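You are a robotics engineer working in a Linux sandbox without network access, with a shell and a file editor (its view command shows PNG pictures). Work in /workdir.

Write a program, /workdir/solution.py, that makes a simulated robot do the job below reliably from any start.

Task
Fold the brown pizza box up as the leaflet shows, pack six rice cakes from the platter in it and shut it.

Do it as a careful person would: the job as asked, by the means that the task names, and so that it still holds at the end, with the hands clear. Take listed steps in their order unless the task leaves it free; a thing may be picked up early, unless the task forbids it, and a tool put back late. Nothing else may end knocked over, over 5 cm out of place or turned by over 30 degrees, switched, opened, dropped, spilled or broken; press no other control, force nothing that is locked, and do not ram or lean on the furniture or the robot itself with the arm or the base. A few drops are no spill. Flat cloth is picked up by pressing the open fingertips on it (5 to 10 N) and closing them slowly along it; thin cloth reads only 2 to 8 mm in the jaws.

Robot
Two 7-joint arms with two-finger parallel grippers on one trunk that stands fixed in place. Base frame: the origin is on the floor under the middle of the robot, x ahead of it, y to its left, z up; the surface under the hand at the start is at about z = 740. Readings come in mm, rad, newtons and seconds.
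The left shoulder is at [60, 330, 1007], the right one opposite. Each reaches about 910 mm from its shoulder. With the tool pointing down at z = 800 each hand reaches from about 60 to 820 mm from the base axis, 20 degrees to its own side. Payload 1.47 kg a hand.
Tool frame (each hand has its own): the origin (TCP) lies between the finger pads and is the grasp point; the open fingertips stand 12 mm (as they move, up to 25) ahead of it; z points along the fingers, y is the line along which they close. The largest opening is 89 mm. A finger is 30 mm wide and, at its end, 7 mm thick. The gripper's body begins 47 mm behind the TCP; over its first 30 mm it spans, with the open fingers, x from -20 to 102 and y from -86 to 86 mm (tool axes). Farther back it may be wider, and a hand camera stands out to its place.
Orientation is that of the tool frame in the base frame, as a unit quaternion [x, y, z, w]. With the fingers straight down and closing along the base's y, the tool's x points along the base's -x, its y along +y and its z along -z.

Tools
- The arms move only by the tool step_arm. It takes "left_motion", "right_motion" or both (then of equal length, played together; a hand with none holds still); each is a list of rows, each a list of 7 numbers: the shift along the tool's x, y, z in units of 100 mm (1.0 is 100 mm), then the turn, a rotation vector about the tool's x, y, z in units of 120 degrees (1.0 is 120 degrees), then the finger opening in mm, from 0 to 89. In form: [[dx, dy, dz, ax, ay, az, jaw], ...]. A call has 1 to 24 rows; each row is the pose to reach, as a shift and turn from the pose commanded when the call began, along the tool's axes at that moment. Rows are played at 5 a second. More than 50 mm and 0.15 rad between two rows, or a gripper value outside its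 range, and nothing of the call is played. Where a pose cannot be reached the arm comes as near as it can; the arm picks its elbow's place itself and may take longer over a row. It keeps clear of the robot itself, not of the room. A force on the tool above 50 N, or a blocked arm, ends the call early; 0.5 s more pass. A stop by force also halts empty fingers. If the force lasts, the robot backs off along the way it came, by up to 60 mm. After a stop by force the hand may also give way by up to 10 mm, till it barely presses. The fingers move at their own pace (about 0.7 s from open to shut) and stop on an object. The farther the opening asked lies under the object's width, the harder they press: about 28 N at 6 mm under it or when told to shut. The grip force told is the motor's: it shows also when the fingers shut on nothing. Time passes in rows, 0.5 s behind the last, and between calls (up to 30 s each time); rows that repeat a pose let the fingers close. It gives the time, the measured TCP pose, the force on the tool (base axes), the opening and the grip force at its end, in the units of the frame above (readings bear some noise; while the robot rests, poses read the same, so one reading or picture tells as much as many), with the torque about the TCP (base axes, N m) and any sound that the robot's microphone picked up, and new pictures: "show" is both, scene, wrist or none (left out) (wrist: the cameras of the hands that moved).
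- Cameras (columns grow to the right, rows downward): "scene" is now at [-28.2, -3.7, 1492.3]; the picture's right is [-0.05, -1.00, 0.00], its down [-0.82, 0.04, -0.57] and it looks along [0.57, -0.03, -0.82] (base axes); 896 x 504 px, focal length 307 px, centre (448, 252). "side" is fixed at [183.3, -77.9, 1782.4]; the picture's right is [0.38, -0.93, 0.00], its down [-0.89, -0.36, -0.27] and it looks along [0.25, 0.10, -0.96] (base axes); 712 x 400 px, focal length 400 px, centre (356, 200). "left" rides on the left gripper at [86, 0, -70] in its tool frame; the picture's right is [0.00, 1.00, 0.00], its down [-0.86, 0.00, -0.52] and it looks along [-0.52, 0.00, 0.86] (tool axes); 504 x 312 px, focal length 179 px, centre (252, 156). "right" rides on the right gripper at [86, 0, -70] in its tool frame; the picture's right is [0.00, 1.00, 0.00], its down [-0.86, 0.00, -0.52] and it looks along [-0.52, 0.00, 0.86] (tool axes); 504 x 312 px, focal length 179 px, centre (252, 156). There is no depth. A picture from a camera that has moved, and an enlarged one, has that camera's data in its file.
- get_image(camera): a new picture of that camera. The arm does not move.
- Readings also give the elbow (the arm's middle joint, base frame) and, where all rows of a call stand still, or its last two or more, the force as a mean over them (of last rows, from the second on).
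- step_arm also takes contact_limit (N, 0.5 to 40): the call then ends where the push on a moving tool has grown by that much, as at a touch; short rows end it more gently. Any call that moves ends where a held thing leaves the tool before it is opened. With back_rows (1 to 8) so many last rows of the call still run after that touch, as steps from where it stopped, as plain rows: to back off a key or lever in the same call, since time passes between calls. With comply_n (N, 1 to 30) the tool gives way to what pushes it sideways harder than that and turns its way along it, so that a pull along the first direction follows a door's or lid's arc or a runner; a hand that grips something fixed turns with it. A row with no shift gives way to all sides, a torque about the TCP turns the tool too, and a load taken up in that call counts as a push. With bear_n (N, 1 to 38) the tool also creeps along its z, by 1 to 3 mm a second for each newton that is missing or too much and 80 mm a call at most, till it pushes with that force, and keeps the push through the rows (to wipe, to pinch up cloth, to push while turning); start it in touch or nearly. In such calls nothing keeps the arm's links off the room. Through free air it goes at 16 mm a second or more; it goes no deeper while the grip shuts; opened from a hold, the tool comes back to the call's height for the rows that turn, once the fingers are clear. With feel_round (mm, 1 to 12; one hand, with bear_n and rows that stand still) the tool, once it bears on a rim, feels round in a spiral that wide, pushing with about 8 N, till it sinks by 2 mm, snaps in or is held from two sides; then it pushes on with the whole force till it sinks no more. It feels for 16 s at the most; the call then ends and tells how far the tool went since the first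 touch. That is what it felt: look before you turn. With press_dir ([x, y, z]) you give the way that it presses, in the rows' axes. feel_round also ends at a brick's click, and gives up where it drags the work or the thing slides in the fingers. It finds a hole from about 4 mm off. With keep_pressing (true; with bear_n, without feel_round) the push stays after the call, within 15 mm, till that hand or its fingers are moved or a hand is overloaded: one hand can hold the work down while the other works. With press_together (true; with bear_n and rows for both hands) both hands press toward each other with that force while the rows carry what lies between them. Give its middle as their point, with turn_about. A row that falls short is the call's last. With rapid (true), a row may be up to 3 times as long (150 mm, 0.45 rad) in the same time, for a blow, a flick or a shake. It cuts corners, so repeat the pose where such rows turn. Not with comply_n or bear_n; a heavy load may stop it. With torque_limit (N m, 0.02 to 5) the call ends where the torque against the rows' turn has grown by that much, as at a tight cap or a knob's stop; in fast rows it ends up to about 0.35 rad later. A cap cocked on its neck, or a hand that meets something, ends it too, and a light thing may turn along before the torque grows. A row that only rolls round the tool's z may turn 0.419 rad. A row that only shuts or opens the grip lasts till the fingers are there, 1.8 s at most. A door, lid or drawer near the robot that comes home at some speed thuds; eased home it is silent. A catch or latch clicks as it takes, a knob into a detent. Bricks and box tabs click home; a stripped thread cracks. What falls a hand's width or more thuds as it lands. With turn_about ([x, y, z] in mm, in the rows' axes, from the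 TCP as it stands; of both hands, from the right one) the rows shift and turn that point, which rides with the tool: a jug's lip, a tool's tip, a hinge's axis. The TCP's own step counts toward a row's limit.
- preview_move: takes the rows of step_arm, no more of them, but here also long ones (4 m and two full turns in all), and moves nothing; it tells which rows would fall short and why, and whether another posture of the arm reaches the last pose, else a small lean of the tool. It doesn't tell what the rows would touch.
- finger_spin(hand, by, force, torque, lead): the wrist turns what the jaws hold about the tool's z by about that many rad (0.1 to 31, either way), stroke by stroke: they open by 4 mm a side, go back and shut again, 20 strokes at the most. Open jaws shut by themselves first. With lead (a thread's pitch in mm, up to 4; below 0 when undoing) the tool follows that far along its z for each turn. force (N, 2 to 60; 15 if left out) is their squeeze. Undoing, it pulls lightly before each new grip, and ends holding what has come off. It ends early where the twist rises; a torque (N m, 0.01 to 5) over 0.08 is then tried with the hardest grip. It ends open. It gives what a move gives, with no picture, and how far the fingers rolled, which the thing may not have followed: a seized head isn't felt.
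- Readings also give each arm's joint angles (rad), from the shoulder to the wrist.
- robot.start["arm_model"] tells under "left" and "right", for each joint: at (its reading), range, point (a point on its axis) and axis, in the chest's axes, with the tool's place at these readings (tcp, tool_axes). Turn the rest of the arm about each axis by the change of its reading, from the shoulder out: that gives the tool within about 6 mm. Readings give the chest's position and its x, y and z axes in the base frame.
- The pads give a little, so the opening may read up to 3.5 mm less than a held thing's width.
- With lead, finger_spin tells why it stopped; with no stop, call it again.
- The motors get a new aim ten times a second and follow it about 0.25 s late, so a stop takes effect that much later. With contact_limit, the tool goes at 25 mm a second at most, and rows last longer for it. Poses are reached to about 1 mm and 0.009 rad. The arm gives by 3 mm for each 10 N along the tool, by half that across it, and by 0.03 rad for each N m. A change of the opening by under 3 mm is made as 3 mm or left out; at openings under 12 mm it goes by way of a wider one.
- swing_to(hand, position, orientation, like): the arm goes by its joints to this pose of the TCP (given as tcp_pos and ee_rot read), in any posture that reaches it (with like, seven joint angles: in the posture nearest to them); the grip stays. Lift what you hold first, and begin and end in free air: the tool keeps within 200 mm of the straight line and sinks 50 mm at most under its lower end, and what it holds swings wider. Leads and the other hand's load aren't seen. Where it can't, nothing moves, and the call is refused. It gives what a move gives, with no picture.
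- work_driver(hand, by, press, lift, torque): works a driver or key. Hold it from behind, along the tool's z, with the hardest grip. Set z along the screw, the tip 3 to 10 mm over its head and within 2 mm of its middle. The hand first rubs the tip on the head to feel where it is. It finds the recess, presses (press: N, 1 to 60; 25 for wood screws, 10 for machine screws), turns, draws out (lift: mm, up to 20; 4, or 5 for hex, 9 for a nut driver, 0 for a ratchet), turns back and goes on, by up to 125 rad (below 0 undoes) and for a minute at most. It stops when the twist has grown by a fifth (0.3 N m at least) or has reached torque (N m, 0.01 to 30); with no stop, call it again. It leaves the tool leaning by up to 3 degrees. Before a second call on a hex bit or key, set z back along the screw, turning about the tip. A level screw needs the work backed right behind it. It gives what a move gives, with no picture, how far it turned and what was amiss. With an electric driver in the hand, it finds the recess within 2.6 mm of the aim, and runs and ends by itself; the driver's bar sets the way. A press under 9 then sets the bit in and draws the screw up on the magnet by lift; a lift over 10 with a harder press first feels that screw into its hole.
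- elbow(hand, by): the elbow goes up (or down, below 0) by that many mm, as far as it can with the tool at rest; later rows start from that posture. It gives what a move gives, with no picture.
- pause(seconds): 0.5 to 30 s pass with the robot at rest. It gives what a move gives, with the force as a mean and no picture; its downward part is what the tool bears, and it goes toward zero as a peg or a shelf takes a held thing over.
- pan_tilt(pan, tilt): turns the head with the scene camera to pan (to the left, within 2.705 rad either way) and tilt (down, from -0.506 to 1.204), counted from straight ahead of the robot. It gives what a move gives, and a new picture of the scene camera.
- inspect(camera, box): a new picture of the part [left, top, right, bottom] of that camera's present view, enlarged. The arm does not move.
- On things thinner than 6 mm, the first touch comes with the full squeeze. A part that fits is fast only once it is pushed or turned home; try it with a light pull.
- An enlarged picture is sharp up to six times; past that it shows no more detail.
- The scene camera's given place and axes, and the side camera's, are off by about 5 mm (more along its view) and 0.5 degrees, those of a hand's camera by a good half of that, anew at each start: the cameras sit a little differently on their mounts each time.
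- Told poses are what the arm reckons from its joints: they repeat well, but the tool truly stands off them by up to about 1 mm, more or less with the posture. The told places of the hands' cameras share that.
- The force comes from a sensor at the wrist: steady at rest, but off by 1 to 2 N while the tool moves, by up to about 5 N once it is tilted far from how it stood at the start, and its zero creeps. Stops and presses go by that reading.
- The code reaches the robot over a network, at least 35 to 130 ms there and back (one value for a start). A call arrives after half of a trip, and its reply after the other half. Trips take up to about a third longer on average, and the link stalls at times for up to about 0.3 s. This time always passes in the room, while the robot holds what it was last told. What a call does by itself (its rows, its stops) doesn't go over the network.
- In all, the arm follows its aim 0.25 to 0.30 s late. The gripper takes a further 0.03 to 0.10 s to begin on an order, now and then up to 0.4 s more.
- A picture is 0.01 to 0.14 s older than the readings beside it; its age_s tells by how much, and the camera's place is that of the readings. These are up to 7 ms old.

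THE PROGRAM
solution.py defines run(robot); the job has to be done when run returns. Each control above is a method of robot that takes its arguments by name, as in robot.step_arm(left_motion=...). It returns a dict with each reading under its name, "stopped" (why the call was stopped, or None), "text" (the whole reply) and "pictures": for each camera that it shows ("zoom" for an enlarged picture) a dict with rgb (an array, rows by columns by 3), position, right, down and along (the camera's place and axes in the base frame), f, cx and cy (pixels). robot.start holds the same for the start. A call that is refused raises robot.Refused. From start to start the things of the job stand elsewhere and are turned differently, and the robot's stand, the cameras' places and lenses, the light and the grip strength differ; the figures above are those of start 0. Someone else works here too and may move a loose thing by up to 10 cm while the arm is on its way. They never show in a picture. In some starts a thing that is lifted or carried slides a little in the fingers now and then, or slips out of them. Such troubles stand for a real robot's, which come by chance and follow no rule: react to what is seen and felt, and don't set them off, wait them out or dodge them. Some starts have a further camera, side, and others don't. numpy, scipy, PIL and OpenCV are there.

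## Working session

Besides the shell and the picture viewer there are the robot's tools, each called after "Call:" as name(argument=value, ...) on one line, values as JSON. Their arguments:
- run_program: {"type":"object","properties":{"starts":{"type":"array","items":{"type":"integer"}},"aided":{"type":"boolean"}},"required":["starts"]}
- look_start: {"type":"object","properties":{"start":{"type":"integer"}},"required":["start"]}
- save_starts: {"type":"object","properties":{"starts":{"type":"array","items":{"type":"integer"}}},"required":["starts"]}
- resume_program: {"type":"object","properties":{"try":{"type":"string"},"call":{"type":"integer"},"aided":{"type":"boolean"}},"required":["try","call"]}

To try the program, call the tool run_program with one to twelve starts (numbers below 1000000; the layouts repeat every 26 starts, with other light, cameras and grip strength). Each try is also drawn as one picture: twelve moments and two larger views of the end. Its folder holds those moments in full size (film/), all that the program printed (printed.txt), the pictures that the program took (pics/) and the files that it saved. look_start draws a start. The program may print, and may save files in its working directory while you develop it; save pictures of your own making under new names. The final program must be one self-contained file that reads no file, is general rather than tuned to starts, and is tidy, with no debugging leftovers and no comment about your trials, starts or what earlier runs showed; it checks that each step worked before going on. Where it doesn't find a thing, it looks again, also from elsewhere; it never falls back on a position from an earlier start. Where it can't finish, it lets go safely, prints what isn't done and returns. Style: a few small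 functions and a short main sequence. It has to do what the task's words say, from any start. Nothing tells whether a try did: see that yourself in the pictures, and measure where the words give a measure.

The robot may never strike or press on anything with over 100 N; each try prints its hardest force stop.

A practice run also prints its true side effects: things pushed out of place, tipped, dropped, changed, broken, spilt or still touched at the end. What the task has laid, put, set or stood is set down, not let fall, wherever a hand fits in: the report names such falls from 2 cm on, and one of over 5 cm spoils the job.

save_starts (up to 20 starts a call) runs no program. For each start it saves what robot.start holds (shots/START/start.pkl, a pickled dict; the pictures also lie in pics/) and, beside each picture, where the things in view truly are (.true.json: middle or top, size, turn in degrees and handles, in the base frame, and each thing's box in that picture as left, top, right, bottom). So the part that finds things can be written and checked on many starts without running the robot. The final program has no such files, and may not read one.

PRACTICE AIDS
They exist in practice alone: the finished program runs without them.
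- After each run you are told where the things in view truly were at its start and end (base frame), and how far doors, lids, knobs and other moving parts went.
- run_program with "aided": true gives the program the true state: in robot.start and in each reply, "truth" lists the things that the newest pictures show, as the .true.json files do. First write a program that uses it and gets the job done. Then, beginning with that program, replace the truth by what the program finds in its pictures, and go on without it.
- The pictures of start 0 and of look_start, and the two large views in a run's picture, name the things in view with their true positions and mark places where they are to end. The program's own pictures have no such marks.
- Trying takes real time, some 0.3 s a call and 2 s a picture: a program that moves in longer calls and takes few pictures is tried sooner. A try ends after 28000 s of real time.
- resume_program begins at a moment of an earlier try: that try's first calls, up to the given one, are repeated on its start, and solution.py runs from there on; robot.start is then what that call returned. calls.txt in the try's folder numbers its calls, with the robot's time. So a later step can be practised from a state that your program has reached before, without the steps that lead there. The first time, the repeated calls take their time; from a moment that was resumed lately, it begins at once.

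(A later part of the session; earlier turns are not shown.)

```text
truly, at the start (base frame, mm): brown pizza box middle [600.0, 116.0, 741.0], turned 0.0 degrees; rice cake middle [600.0, -168.0, 758.0], turned -94.0 degrees; brown pizza box inside top [600.0, 118.0, 743.0], turned 0.0 degrees; rice cake middle [675.0, -242.0, 758.0], turned -89.0 degrees; rice cake middle [600.0, -242.0, 758.0], turned -94.0 degrees; rice cake middle [525.0, -168.0, 758.0], turned -87.0 degrees; rice cake middle [675.0, -168.0, 758.0], turned -89.0 degrees; rice cake middle [525.0, -242.0, 758.0], turned -87.0 degrees; brown pizza box left side middle [488.0, 116.0, 741.0], turned to 0.0 degrees (shut 90.0, open 0.0); brown pizza box left back ear middle [489.0, 233.0, 741.0], turned to 0.0 degrees (shut 90.0, open 0.0); brown pizza box left front ear middle [488.0, -1.0, 741.0], turned to -0.0 degrees (shut 90.0, open 0.0); brown pizza box back wall middle [600.0, 233.0, 741.0], turned to -0.0 degrees (shut 90.0, open 0.0); brown pizza box front wall middle [600.0, 0.0, 741.0], turned to -0.0 degrees (shut 90.0, open 0.0); brown pizza box wall top middle [600.0, -29.0, 741.0], turned to -0.0 degrees (shut 90.0, open 0.0); brown pizza box left lid wing middle [498.0, 348.0, 741.0], turned to 0.0 degrees (shut 90.0, open 0.0); brown pizza box inner wall middle [600.0, -57.0, 741.0], turned to 0.0 degrees (shut 90.0, open 0.0)
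truly, at the end (base frame, mm): brown pizza box middle [500.0, 1.0, 741.0], turned 1.0 degrees; rice cake middle [449.0, 41.0, 757.0], turned -89.0 degrees; brown pizza box inside top [500.0, 3.0, 743.0], turned 1.0 degrees; rice cake middle [448.0, -28.0, 757.0], turned -89.0 degrees; rice cake middle [497.0, 42.0, 757.0], turned -89.0 degrees; rice cake middle [498.0, -28.0, 757.0], turned -89.0 degrees; rice cake middle [549.0, 42.0, 757.0], turned -179.0 degrees; rice cake middle [548.0, -27.0, 757.0], turned -89.0 degrees; brown pizza box wall top middle [501.0, -87.0, 792.0], turned to 83.4 degrees (shut 90.0, open 0.0); brown pizza box lid flap middle [501.0, -80.0, 771.0], turned to 86.8 degrees (shut 90.0, open 0.0); brown pizza box front wall middle [501.0, -90.0, 767.0], turned to 89.5 degrees (shut 90.0, open 0.0); brown pizza box inner wall middle [501.0, -84.0, 768.0], turned to 97.0 degrees (shut 90.0, open 0.0); brown pizza box right front ear middle [558.0, -86.0, 767.0], turned to 89.6 degrees (shut 90.0, open 0.0); brown pizza box left front ear middle [443.0, -88.0, 767.0], turned to 89.6 degrees (shut 90.0, open 0.0); brown pizza box lid middle [500.0, 8.0, 792.0], turned to 91.6 degrees (shut 90.0, open 0.0); brown pizza box right lid wing middle [581.0, 5.0, 772.0], turned to 93.5 degrees (shut 90.0, open 0.0)
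truly, parts that move: brown pizza box left side turns from 90 (shut) to 0 (open) degrees: 0 at the start, 0 to 146.7 on the way, 88.8 at the end; brown pizza box left back ear turns from 90 (shut) to 0 (open) degrees: 0 at the start, -27.9 to 170.6 on the way, 89.8 at the end; brown pizza box left front ear turns from 90 (shut) to 0 (open) degrees: -0 at the start, -27.9 to 172 on the way, 89.6 at the end; brown pizza box back wall turns from 90 (shut) to 0 (open) degrees: -0 at the start, -0 to 90.5 on the way, 88.3 at the end; brown pizza box front wall turns from 90 (shut) to 0 (open) degrees: -0 at the start, -0 to 90.7 on the way, 89.5 at the end; brown pizza box wall top turns from 90 (shut) to 0 (open) degrees: -0 at the start, -0 to 98.2 on the way, 83.4 at the end; brown pizza box left lid wing turns from 90 (shut) to 0 (open) degrees: 0 at the start, 0 to 171 on the way, 94.1 at the end; brown pizza box inner wall turns from 90 (shut) to 0 (open) degrees: 0 at the start, 0 to 110.3 on the way, 97 at the end

start 276: the program ran to its end; ended at 580 s after 333 calls; force stops 0; side effects: none; picture: runs/036_start276/film.png
truly, at the start (base frame, mm): brown pizza box middle [500.0, 16.0, 741.0], turned 0.0 degrees; rice cake middle [575.0, -268.0, 758.0], turned -89.0 degrees; brown pizza box inside top [500.0, 18.0, 743.0], turned 0.0 degrees; rice cake middle [425.0, -342.0, 758.0], turned -87.0 degrees; rice cake middle [575.0, -342.0, 758.0], turned -89.0 degrees; rice cake middle [500.0, -268.0, 758.0], turned -94.0 degrees; rice cake middle [425.0, -268.0, 758.0], turned -87.0 degrees; rice cake middle [500.0, -342.0, 758.0], turned -94.0 degrees; brown pizza box left side middle [388.0, 16.0, 741.0], turned to 0.0 degrees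 (shut 90.0, open 0.0); brown pizza box left back ear middle [389.0, 133.0, 741.0], turned to 0.0 degrees (shut 90.0, open 0.0); brown pizza box back wall middle [500.0, 133.0, 741.0], turned to -0.0 degrees (shut 90.0, open 0.0); brown pizza box left front ear middle [388.0, -101.0, 741.0], turned to -0.0 degrees (shut 90.0, open 0.0); brown pizza box front wall middle [500.0, -100.0, 741.0], turned to -0.0 degrees (shut 90.0, open 0.0); platter middle [500.0, -305.0, 746.0], turned -90.0 degrees; brown pizza box left lid wing middle [398.0, 248.0, 741.0], turned to 0.0 degrees (shut 90.0, open 0.0); brown pizza box wall top middle [500.0, -129.0, 741.0], turned to -0.0 degrees (shut 90.0, open 0.0)
truly, at the end (base frame, mm): brown pizza box middle [402.0, -30.0, 741.0], turned 0.0 degrees; rice cake middle [352.0, 9.0, 757.0], turned -89.0 degrees; brown pizza box inside top [402.0, -28.0, 743.0], turned 0.0 degrees; rice cake middle [354.0, -61.0, 757.0], turned -90.0 degrees; rice cake middle [401.0, 8.0, 757.0], turned -90.0 degrees; rice cake middle [402.0, -61.0, 757.0], turned -90.0 degrees; rice cake middle [451.0, 9.0, 757.0], turned -90.0 degrees; rice cake middle [451.0, -60.0, 757.0], turned -90.0 degrees; brown pizza box wall top middle [402.0, -118.0, 792.0], turned to 85.7 degrees (shut 90.0, open 0.0); brown pizza box lid flap middle [402.0, -111.0, 771.0], turned to 85.9 degrees (shut 90.0, open 0.0); brown pizza box front wall middle [402.0, -122.0, 767.0], turned to 89.5 degrees (shut 90.0, open 0.0); brown pizza box inner wall middle [402.0, -115.0, 767.0], turned to 94.7 degrees (shut 90.0, open 0.0); brown pizza box right front ear middle [459.0, -118.0, 767.0], turned to 89.6 degrees (shut 90.0, open 0.0); brown pizza box left front ear middle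 [344.0, -119.0, 767.0], turned to 89.6 degrees (shut 90.0, open 0.0); brown pizza box lid middle [402.0, -23.0, 792.0], turned to 92.5 degrees (shut 90.0, open 0.0); brown pizza box right lid wing middle [483.0, -26.0, 772.0], turned to 92.0 degrees (shut 90.0, open 0.0)
truly, parts that move: brown pizza box left side turns from 90 (shut) to 0 (open) degrees: 0 at the start, 0 to 146.8 on the way, 88.8 at the end; brown pizza box left back ear turns from 90 (shut) to 0 (open) degrees: 0 at the start, -27.9 to 169.9 on the way, 91.5 at the end; brown pizza box back wall turns from 90 (shut) to 0 (open) degrees: -0 at the start, -0.1 to 90.5 on the way, 87.5 at the end; brown pizza box left front ear turns from 90 (shut) to 0 (open) degrees: -0 at the start, -27.9 to 171.5 on the way, 89.6 at the end; brown pizza box front wall turns from 90 (shut) to 0 (open) degrees: -0 at the start, -0 to 90.6 on the way, 89.5 at the end; brown pizza box left lid wing turns from 90 (shut) to 0 (open) degrees: 0 at the start, 0 to 171.5 on the way, 94 at the end; brown pizza box wall top turns from 90 (shut) to 0 (open) degrees: -0 at the start, -0 to 98.1 on the way, 85.7 at the end; brown pizza box lid turns from 90 (shut) to 0 (open) degrees: 0 at the start, -1.8 to 92.5 on the way, 92.5 at the end

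start 278: the program ran to its end; ended at 535 s after 311 calls; force stops 0; side effects: none; picture: runs/036_start278/film.png
truly, at the start (base frame, mm): brown pizza box middle [600.0, 116.0, 741.0], turned 0.0 degrees; rice cake middle [525.0, -168.0, 758.0], turned -87.0 degrees; brown pizza box inside top [600.0, 118.0, 743.0], turned 0.0 degrees; rice cake middle [525.0, -242.0, 758.0], turned -87.0 degrees; rice cake middle [600.0, -242.0, 758.0], turned -94.0 degrees; rice cake middle [600.0, -168.0, 758.0], turned -94.0 degrees; rice cake middle [675.0, -168.0, 758.0], turned -89.0 degrees; rice cake middle [675.0, -242.0, 758.0], turned -89.0 degrees; brown pizza box left side middle [488.0, 116.0, 741.0], turned to 0.0 degrees (shut 90.0, open 0.0); brown pizza box left front ear middle [488.0, -1.0, 741.0], turned to -0.0 degrees (shut 90.0, open 0.0); brown pizza box left back ear middle [489.0, 233.0, 741.0], turned to 0.0 degrees (shut 90.0, open 0.0); brown pizza box front wall middle [600.0, 0.0, 741.0], turned to -0.0 degrees (shut 90.0, open 0.0); brown pizza box wall top middle [600.0, -29.0, 741.0], turned to -0.0 degrees (shut 90.0, open 0.0); brown pizza box back wall middle [600.0, 233.0, 741.0], turned to -0.0 degrees (shut 90.0, open 0.0); brown pizza box inner wall middle [600.0, -57.0, 741.0], turned to 0.0 degrees (shut 90.0, open 0.0); platter middle [600.0, -205.0, 746.0], turned -90.0 degrees
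truly, at the end (base frame, mm): brown pizza box middle [500.0, -6.0, 741.0], turned 0.0 degrees; rice cake middle [451.0, 32.0, 757.0], turned -90.0 degrees; brown pizza box inside top [500.0, -5.0, 743.0], turned 0.0 degrees; rice cake middle [451.0, -38.0, 757.0], turned -90.0 degrees; rice cake middle [501.0, 32.0, 757.0], turned -90.0 degrees; rice cake middle [500.0, -37.0, 757.0], turned -90.0 degrees; rice cake middle [548.0, 32.0, 757.0], turned -90.0 degrees; rice cake middle [548.0, -37.0, 757.0], turned -90.0 degrees; brown pizza box wall top middle [501.0, -95.0, 792.0], turned to 85.1 degrees (shut 90.0, open 0.0); brown pizza box lid flap middle [501.0, -88.0, 771.0], turned to 87.4 degrees (shut 90.0, open 0.0); brown pizza box front wall middle [501.0, -98.0, 767.0], turned to 89.5 degrees (shut 90.0, open 0.0); brown pizza box inner wall middle [501.0, -92.0, 767.0], turned to 95.4 degrees (shut 90.0, open 0.0); brown pizza box right front ear middle [558.0, -95.0, 767.0], turned to 89.6 degrees (shut 90.0, open 0.0); brown pizza box left front ear middle [443.0, -95.0, 767.0], turned to 89.6 degrees (shut 90.0, open 0.0); brown pizza box lid middle [500.0, 0.0, 792.0], turned to 91.2 degrees (shut 90.0, open 0.0); brown pizza box right lid wing middle [581.0, -3.0, 772.0], turned to 93.4 degrees (shut 90.0, open 0.0)
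truly, parts that move: brown pizza box left side turns from 90 (shut) to 0 (open) degrees: 0 at the start, 0 to 146.6 on the way, 88.9 at the end; brown pizza box left front ear turns from 90 (shut) to 0 (open) degrees: -0 at the start, -27.9 to 172 on the way, 89.6 at the end; brown pizza box left back ear turns from 90 (shut) to 0 (open) degrees: 0 at the start, -27.9 to 170.3 on the way, 88.2 at the end; brown pizza box front wall turns from 90 (shut) to 0 (open) degrees: -0 at the start, -0 to 90.7 on the way, 89.5 at the end; brown pizza box wall top turns from 90 (shut) to 0 (open) degrees: -0 at the start, -0 to 98 on the way, 85.1 at the end; brown pizza box back wall turns from 90 (shut) to 0 (open) degrees: -0 at the start, -0 to 90.5 on the way, 88.7 at the end; brown pizza box inner wall turns from 90 (shut) to 0 (open) degrees: 0 at the start, 0 to 110.3 on the way, 95.4 at the end; brown pizza box lid turns from 90 (shut) to 0 (open) degrees: 0 at the start, -1.7 to 91.2 on the way, 91.2 at the end

start 280: the program ran to its end; ended at 593 s after 326 calls; force stops 0; side effects: none; picture: runs/036_start280/film.png
truly, at the start (base frame, mm): brown pizza box middle [550.0, 66.0, 741.0], turned 0.0 degrees; rice cake middle [625.0, -292.0, 758.0], turned -89.0 degrees; brown pizza box inside top [550.0, 68.0, 743.0], turned 0.0 degrees; rice cake middle [625.0, -218.0, 758.0], turned -89.0 degrees; rice cake middle [550.0, -292.0, 758.0], turned -94.0 degrees; rice cake middle [475.0, -292.0, 758.0], turned -87.0 degrees; rice cake middle [550.0, -218.0, 758.0], turned -94.0 degrees; rice cake middle [475.0, -218.0, 758.0], turned -87.0 degrees; brown pizza box left side middle [438.0, 66.0, 741.0], turned to 0.0 degrees (shut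 90.0, open 0.0); platter middle [550.0, -255.0, 746.0], turned -90.0 degrees; brown pizza box back wall middle [550.0, 183.0, 741.0], turned to -0.0 degrees (shut 90.0, open 0.0); brown pizza box left back ear middle [439.0, 183.0, 741.0], turned to 0.0 degrees (shut 90.0, open 0.0); brown pizza box front wall middle [550.0, -50.0, 741.0], turned to -0.0 degrees (shut 90.0, open 0.0); brown pizza box right side middle [662.0, 66.0, 741.0], turned to 0.0 degrees (shut 90.0, open 0.0); brown pizza box left front ear middle [438.0, -51.0, 741.0], turned to -0.0 degrees (shut 90.0, open 0.0); brown pizza box right back ear middle [661.0, 183.0, 741.0], turned to 0.0 degrees (shut 90.0, open 0.0)
truly, at the end (base frame, mm): brown pizza box middle [451.0, -34.0, 741.0], turned 0.0 degrees; rice cake middle [402.0, 4.0, 757.0], turned -90.0 degrees; brown pizza box inside top [451.0, -33.0, 743.0], turned 0.0 degrees; rice cake middle [402.0, -66.0, 757.0], turned -90.0 degrees; rice cake middle [451.0, 3.0, 757.0], turned -90.0 degrees; rice cake middle [450.0, -66.0, 757.0], turned -90.0 degrees; rice cake middle [500.0, 3.0, 757.0], turned -90.0 degrees; rice cake middle [500.0, -66.0, 757.0], turned -90.0 degrees; brown pizza box wall top middle [451.0, -123.0, 792.0], turned to 86.1 degrees (shut 90.0, open 0.0); brown pizza box lid flap middle [451.0, -115.0, 771.0], turned to 85.9 degrees (shut 90.0, open 0.0); brown pizza box front wall middle [451.0, -126.0, 767.0], turned to 89.5 degrees (shut 90.0, open 0.0); brown pizza box inner wall middle [451.0, -120.0, 767.0], turned to 94.4 degrees (shut 90.0, open 0.0); brown pizza box right front ear middle [509.0, -123.0, 767.0], turned to 89.6 degrees (shut 90.0, open 0.0); brown pizza box left front ear middle [394.0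, -123.0, 767.0], turned to 89.6 degrees (shut 90.0, open 0.0); brown pizza box lid middle [451.0, -27.0, 792.0], turned to 92.5 degrees (shut 90.0, open 0.0); brown pizza box right lid wing middle [532.0, -30.0, 772.0], turned to 92.2 degrees (shut 90.0, open 0.0)
truly, parts that move: brown pizza box left side turns from 90 (shut) to 0 (open) degrees: 0 at the start, 0 to 146.8 on the way, 88.9 at the end; brown pizza box back wall turns from 90 (shut) to 0 (open) degrees: -0 at the start, -0.1 to 90.5 on the way, 87.5 at the end; brown pizza box left back ear turns from 90 (shut) to 0 (open) degrees: 0 at the start, -27.9 to 169.8 on the way, 91.9 at the end; brown pizza box front wall turns from 90 (shut) to 0 (open) degrees: -0 at the start, -0 to 90.7 on the way, 89.5 at the end; brown pizza box right side turns from 90 (shut) to 0 (open) degrees: 0 at the start, 0 to 146.2 on the way, 88.9 at the end; brown pizza box left front ear turns from 90 (shut) to 0 (open) degrees: -0 at the start, -27.9 to 169.4 on the way, 89.6 at the end; brown pizza box right back ear turns from 90 (shut) to 0 (open) degrees: 0 at the start, -27.9 to 170.9 on the way, 91.5 at the end; brown pizza box lid turns from 90 (shut) to 0 (open) degrees: 0 at the start, -1.7 to 92.5 on the way, 92.5 at the end

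start 281: the program ran to its end; ended at 252 s after 131 calls; force stops 3, the hardest at 50 N; side effects: none; picture: runs/036_start281/film.png
truly, at the start (base frame, mm): brown pizza box middle [500.0, 16.0, 741.0], turned 0.0 degrees; rice cake middle [500.0, -268.0, 758.0], turned -94.0 degrees; brown pizza box inside top [500.0, 18.0, 743.0], turned 0.0 degrees; rice cake middle [500.0, -342.0, 758.0], turned -94.0 degrees; rice cake middle [425.0, -268.0, 758.0], turned -87.0 degrees; rice cake middle [575.0, -342.0, 758.0], turned -89.0 degrees; rice cake middle [575.0, -268.0, 758.0], turned -89.0 degrees; rice cake middle [425.0, -342.0, 758.0], turned -87.0 degrees; brown pizza box left side middle [388.0, 16.0, 741.0], turned to 0.0 degrees (shut 90.0, open 0.0); brown pizza box front wall middle [500.0, -100.0, 741.0], turned to -0.0 degrees (shut 90.0, open 0.0); brown pizza box left front ear middle [388.0, -101.0, 741.0], turned to -0.0 degrees (shut 90.0, open 0.0); brown pizza box wall top middle [500.0, -129.0, 741.0], turned to -0.0 degrees (shut 90.0, open 0.0); brown pizza box back wall middle [500.0, 133.0, 741.0], turned to -0.0 degrees (shut 90.0, open 0.0); brown pizza box right side middle [612.0, 16.0, 741.0], turned to 0.0 degrees (shut 90.0, open 0.0); brown pizza box inner wall middle [500.0, -157.0, 741.0], turned to 0.0 degrees (shut 90.0, open 0.0); brown pizza box left back ear middle [389.0, 133.0, 741.0], turned to 0.0 degrees (shut 90.0, open 0.0)
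truly, at the end (base frame, mm): brown pizza box middle [416.0, 14.0, 742.0], turned -1.0 degrees; rice cake middle [500.0, -268.0, 758.0], turned -94.0 degrees; brown pizza box inside top [416.0, 15.0, 743.0], turned -1.0 degrees; rice cake middle [500.0, -342.0, 758.0], turned -94.0 degrees; rice cake middle [425.0, -268.0, 758.0], turned -87.0 degrees; rice cake middle [575.0, -342.0, 758.0], turned -89.0 degrees; rice cake middle [575.0, -268.0, 758.0], turned -89.0 degrees; rice cake middle [425.0, -342.0, 758.0], turned -87.0 degrees; brown pizza box right front ear middle [475.0, -74.0, 769.0], turned to 91.7 degrees (shut 90.0, open 0.0); brown pizza box right back ear middle [478.0, 100.0, 769.0], turned to 91.7 degrees (shut 90.0, open 0.0); brown pizza box left back ear middle [351.0, 103.0, 773.0], turned to 88.8 degrees (shut 90.0, open 0.0); brown pizza box back wall middle [418.0, 130.0, 742.0], turned to 0.0 degrees (shut 90.0, open 0.0); brown pizza box front wall middle [415.0, -103.0, 742.0], turned to 0.1 degrees (shut 90.0, open 0.0); brown pizza box wall top middle [415.0, -132.0, 742.0], turned to -0.0 degrees (shut 90.0, open 0.0); brown pizza box inner wall middle [414.0, -160.0, 742.0], turned to -0.0 degrees (shut 90.0, open 0.0); brown pizza box left front ear middle [314.0, -102.0, 763.0], turned to -16.1 degrees (shut 90.0, open 0.0)
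truly, parts that move: brown pizza box left side turns from 90 (shut) to 0 (open) degrees: 0 at the start, 0 to 150.2 on the way, 74.2 at the end; brown pizza box front wall turns from 90 (shut) to 0 (open) degrees: -0 at the start, -0 to 0.8 on the way, 0.1 at the end; brown pizza box left front ear turns from 90 (shut) to 0 (open) degrees: -0 at the start, -42.6 to -0 on the way, -16.1 at the end; brown pizza box wall top turns from 90 (shut) to 0 (open) degrees: -0 at the start, -0 to -0 on the way, -0 at the end; brown pizza box back wall turns from 90 (shut) to 0 (open) degrees: -0 at the start, -0 to 14.1 on the way, 0 at the end; brown pizza box right side turns from 90 (shut) to 0 (open) degrees: 0 at the start, 0 to 146.8 on the way, 85.7 at the end; brown pizza box inner wall turns from 90 (shut) to 0 (open) degrees: 0 at the start, 0 to 0 on the way, -0 at the end; brown pizza box left back ear turns from 90 (shut) to 0 (open) degrees: 0 at the start, -42.6 to 169.6 on the way, 88.8 at the end
Not done: fold the near front ear; raise the front wall; crease the front wall's top; roll the inner wall in; seat its tabs; raise the back wall and the lid; start the far wing; fold the far wing; fold the near wing; fold the flap; pack six rice cakes; shut the lid

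start 282: the program ran to its end; ended at 528 s after 309 calls; force stops 0; side effects: none; picture: runs/036_start282/film.png
truly, at the start (base frame, mm): brown pizza box middle [600.0, 116.0, 741.0], turned 0.0 degrees; rice cake middle [675.0, -242.0, 758.0], turned -89.0 degrees; brown pizza box inside top [600.0, 118.0, 743.0], turned 0.0 degrees; rice cake middle [600.0, -168.0, 758.0], turned -94.0 degrees; rice cake middle [600.0, -242.0, 758.0], turned -94.0 degrees; rice cake middle [675.0, -168.0, 758.0], turned -89.0 degrees; rice cake middle [525.0, -168.0, 758.0], turned -87.0 degrees; rice cake middle [525.0, -242.0, 758.0], turned -87.0 degrees; platter middle [600.0, -205.0, 746.0], turned -90.0 degrees; brown pizza box left side middle [488.0, 116.0, 741.0], turned to 0.0 degrees (shut 90.0, open 0.0); brown pizza box left front ear middle [488.0, -1.0, 741.0], turned to -0.0 degrees (shut 90.0, open 0.0); brown pizza box left back ear middle [489.0, 233.0, 741.0], turned to 0.0 degrees (shut 90.0, open 0.0); brown pizza box front wall middle [600.0, 0.0, 741.0], turned to -0.0 degrees (shut 90.0, open 0.0); brown pizza box wall top middle [600.0, -29.0, 741.0], turned to -0.0 degrees (shut 90.0, open 0.0); steel cup middle [380.0, -620.0, 779.0], turned 0.0 degrees; brown pizza box back wall middle [600.0, 233.0, 741.0], turned to -0.0 degrees (shut 90.0, open 0.0)
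truly, at the end (base frame, mm): brown pizza box middle [500.0, -7.0, 741.0], turned 0.0 degrees; rice cake middle [452.0, 30.0, 757.0], turned -90.0 degrees; brown pizza box inside top [500.0, -5.0, 743.0], turned 0.0 degrees; rice cake middle [452.0, -40.0, 757.0], turned -90.0 degrees; rice cake middle [502.0, 31.0, 757.0], turned -90.0 degrees; rice cake middle [502.0, -39.0, 757.0], turned -90.0 degrees; rice cake middle [550.0, 31.0, 757.0], turned -90.0 degrees; rice cake middle [551.0, -39.0, 757.0], turned -89.0 degrees; brown pizza box wall top middle [500.0, -96.0, 792.0], turned to 85.2 degrees (shut 90.0, open 0.0); brown pizza box lid flap middle [500.0, -88.0, 771.0], turned to 87.2 degrees (shut 90.0, open 0.0); brown pizza box front wall middle [500.0, -99.0, 767.0], turned to 89.5 degrees (shut 90.0, open 0.0); brown pizza box inner wall middle [500.0, -92.0, 767.0], turned to 95.3 degrees (shut 90.0, open 0.0); brown pizza box right front ear middle [558.0, -95.0, 767.0], turned to 89.6 degrees (shut 90.0, open 0.0); brown pizza box left front ear middle [443.0, -96.0, 767.0], turned to 89.6 degrees (shut 90.0, open 0.0); brown pizza box lid middle [500.0, -1.0, 792.0], turned to 91.4 degrees (shut 90.0, open 0.0); brown pizza box right lid wing middle [581.0, -4.0, 772.0], turned to 93.5 degrees (shut 90.0, open 0.0)
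truly, parts that move: brown pizza box left side turns from 90 (shut) to 0 (open) degrees: 0 at the start, 0 to 146.3 on the way, 88.8 at the end; brown pizza box left front ear turns from 90 (shut) to 0 (open) degrees: -0 at the start, -27.9 to 170.7 on the way, 89.6 at the end; brown pizza box left back ear turns from 90 (shut) to 0 (open) degrees: 0 at the start, -27.9 to 171.4 on the way, 91.7 at the end; brown pizza box front wall turns from 90 (shut) to 0 (open) degrees: -0 at the start, -0 to 90.7 on the way, 89.5 at the end; brown pizza box wall top turns from 90 (shut) to 0 (open) degrees: -0 at the start, -0 to 98.1 on the way, 85.2 at the end; brown pizza box back wall turns from 90 (shut) to 0 (open) degrees: -0 at the start, -0 to 90.5 on the way, 88.5 at the end; brown pizza box lid turns from 90 (shut) to 0 (open) degrees: 0 at the start, -1.7 to 91.4 on the way, 91.4 at the end; brown pizza box left lid wing turns from 90 (shut) to 0 (open) degrees: 0 at the start, 0 to 172 on the way, 94.5 at the end
```

```bash
cd /workdir; ls runs/036_start281; ls runs/036_start281/film | head -30; cat runs/036_start281/printed.txt; cat runs/036_start281/calls.txt | cut -c1-220 | head -150
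```

```text
calls.txt
film
film.png
pics
printed.txt
solution.py
00_0s.png
01_19s.png
02_34s.png
03_57s.png
04_82s.png
05_101s.png
06_120s.png
07_146s.png
08_171s.png
09_194s.png
10_220s.png
11_252s.png
Not done: fold the near front ear; raise the front wall; crease the front wall's top; roll the inner wall in; seat its tabs; raise the back wall and the lid; start the far wing; fold the far wing; fold the near wing; fold the flap; pack six rice cakes; shut the lid
1 0.1 s get_image
2 0.2 s get_image
3 0.3 s get_image
4 7.9 s swing_to
5 11.6 s swing_to
6 11.7 s get_image
7 11.8 s get_image
8 11.9 s get_image
9 16.4 s step_arm
10 19.0 s step_arm
11 20.2 s step_arm
12 21.0 s step_arm
13 21.8 s step_arm
14 25.6 s step_arm
15 28.4 s step_arm
16 28.5 s get_image
17 28.6 s get_image
18 28.7 s get_image
19 32.2 s step_arm
20 33.5 s step_arm
21 34.3 s step_arm
22 35.1 s step_arm
23 37.6 s step_arm
24 38.8 s step_arm
25 41.4 s step_arm
26 44.2 s step_arm
27 47.2 s step_arm
28 48.2 s step_arm
29 51.1 s step_arm
30 51.2 s get_image
31 51.3 s get_image
32 51.4 s get_image
33 57.1 s step_arm
34 58.3 s step_arm
35 59.3 s step_arm
36 59.4 s get_image
37 59.5 s get_image
38 63.2 s step_arm
39 64.4 s step_arm
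40 69.0 s step_arm
41 76.6 s pause
42 79.4 s step_arm
43 81.6 s step_arm
44 81.7 s get_image
45 81.8 s get_image
46 88.2 s step_arm
47 90.3 s step_arm
48 91.5 s step_arm
49 92.5 s step_arm
50 92.6 s get_image
51 92.7 s get_image
52 95.6 s step_arm
53 97.2 s step_arm
54 101.1 s step_arm
55 108.7 s pause
56 111.2 s step_arm
57 113.8 s step_arm
58 113.9 s get_image
59 114.0 s get_image
60 120.5 s step_arm
61 123.7 s step_arm
62 126.9 s step_arm
63 128.3 s step_arm
64 131.3 s step_arm
65 131.3 s get_image
66 131.4 s get_image
67 131.5 s get_image
68 134.4 s step_arm
69 135.6 s step_arm
70 136.4 s step_arm
71 136.5 s get_image
72 136.6 s get_image
73 140.4 s step_arm
74 146.2 s step_arm
75 148.3 s step_arm
76 148.4 s get_image
77 148.5 s get_image
78 154.1 s step_arm
79 158.7 s step_arm
80 161.5 s step_arm
81 161.6 s get_image
82 161.7 s get_image
83 166.3 s step_arm
84 170.6 s step_arm
85 171.8 s step_arm
86 172.8 s step_arm
87 172.9 s get_image
88 173.0 s get_image
89 177.0 s step_arm
90 182.4 s step_arm
91 184.4 s step_arm
92 184.5 s get_image
93 184.6 s get_image
94 189.5 s step_arm
95 190.7 s step_arm
96 194.5 s step_arm
97 195.8 s step_arm
98 197.8 s step_arm
99 197.9 s get_image
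100 198.0 s get_image
101 198.1 s get_image
102 205.8 s step_arm
103 207.0 s step_arm
104 207.8 s step_arm
105 207.9 s get_image
106 208.0 s get_image
107 212.0 s step_arm
108 213.3 s step_arm
109 216.4 s step_arm
110 217.7 s step_arm
111 219.5 s step_arm
112 219.6 s get_image
113 219.7 s get_image
114 219.8 s get_image
115 227.3 s step_arm
116 228.5 s step_arm
117 229.5 s step_arm
118 229.6 s get_image
119 229.7 s get_image
120 233.9 s step_arm
121 235.1 s step_arm
122 238.1 s step_arm
123 239.4 s step_arm
124 241.4 s step_arm
125 241.4 s get_image
126 241.6 s get_image
127 241.7 s get_image
128 248.8 s step_arm
129 250.0 s step_arm
130 251.2 s step_arm
131 252.4 s step_arm
```

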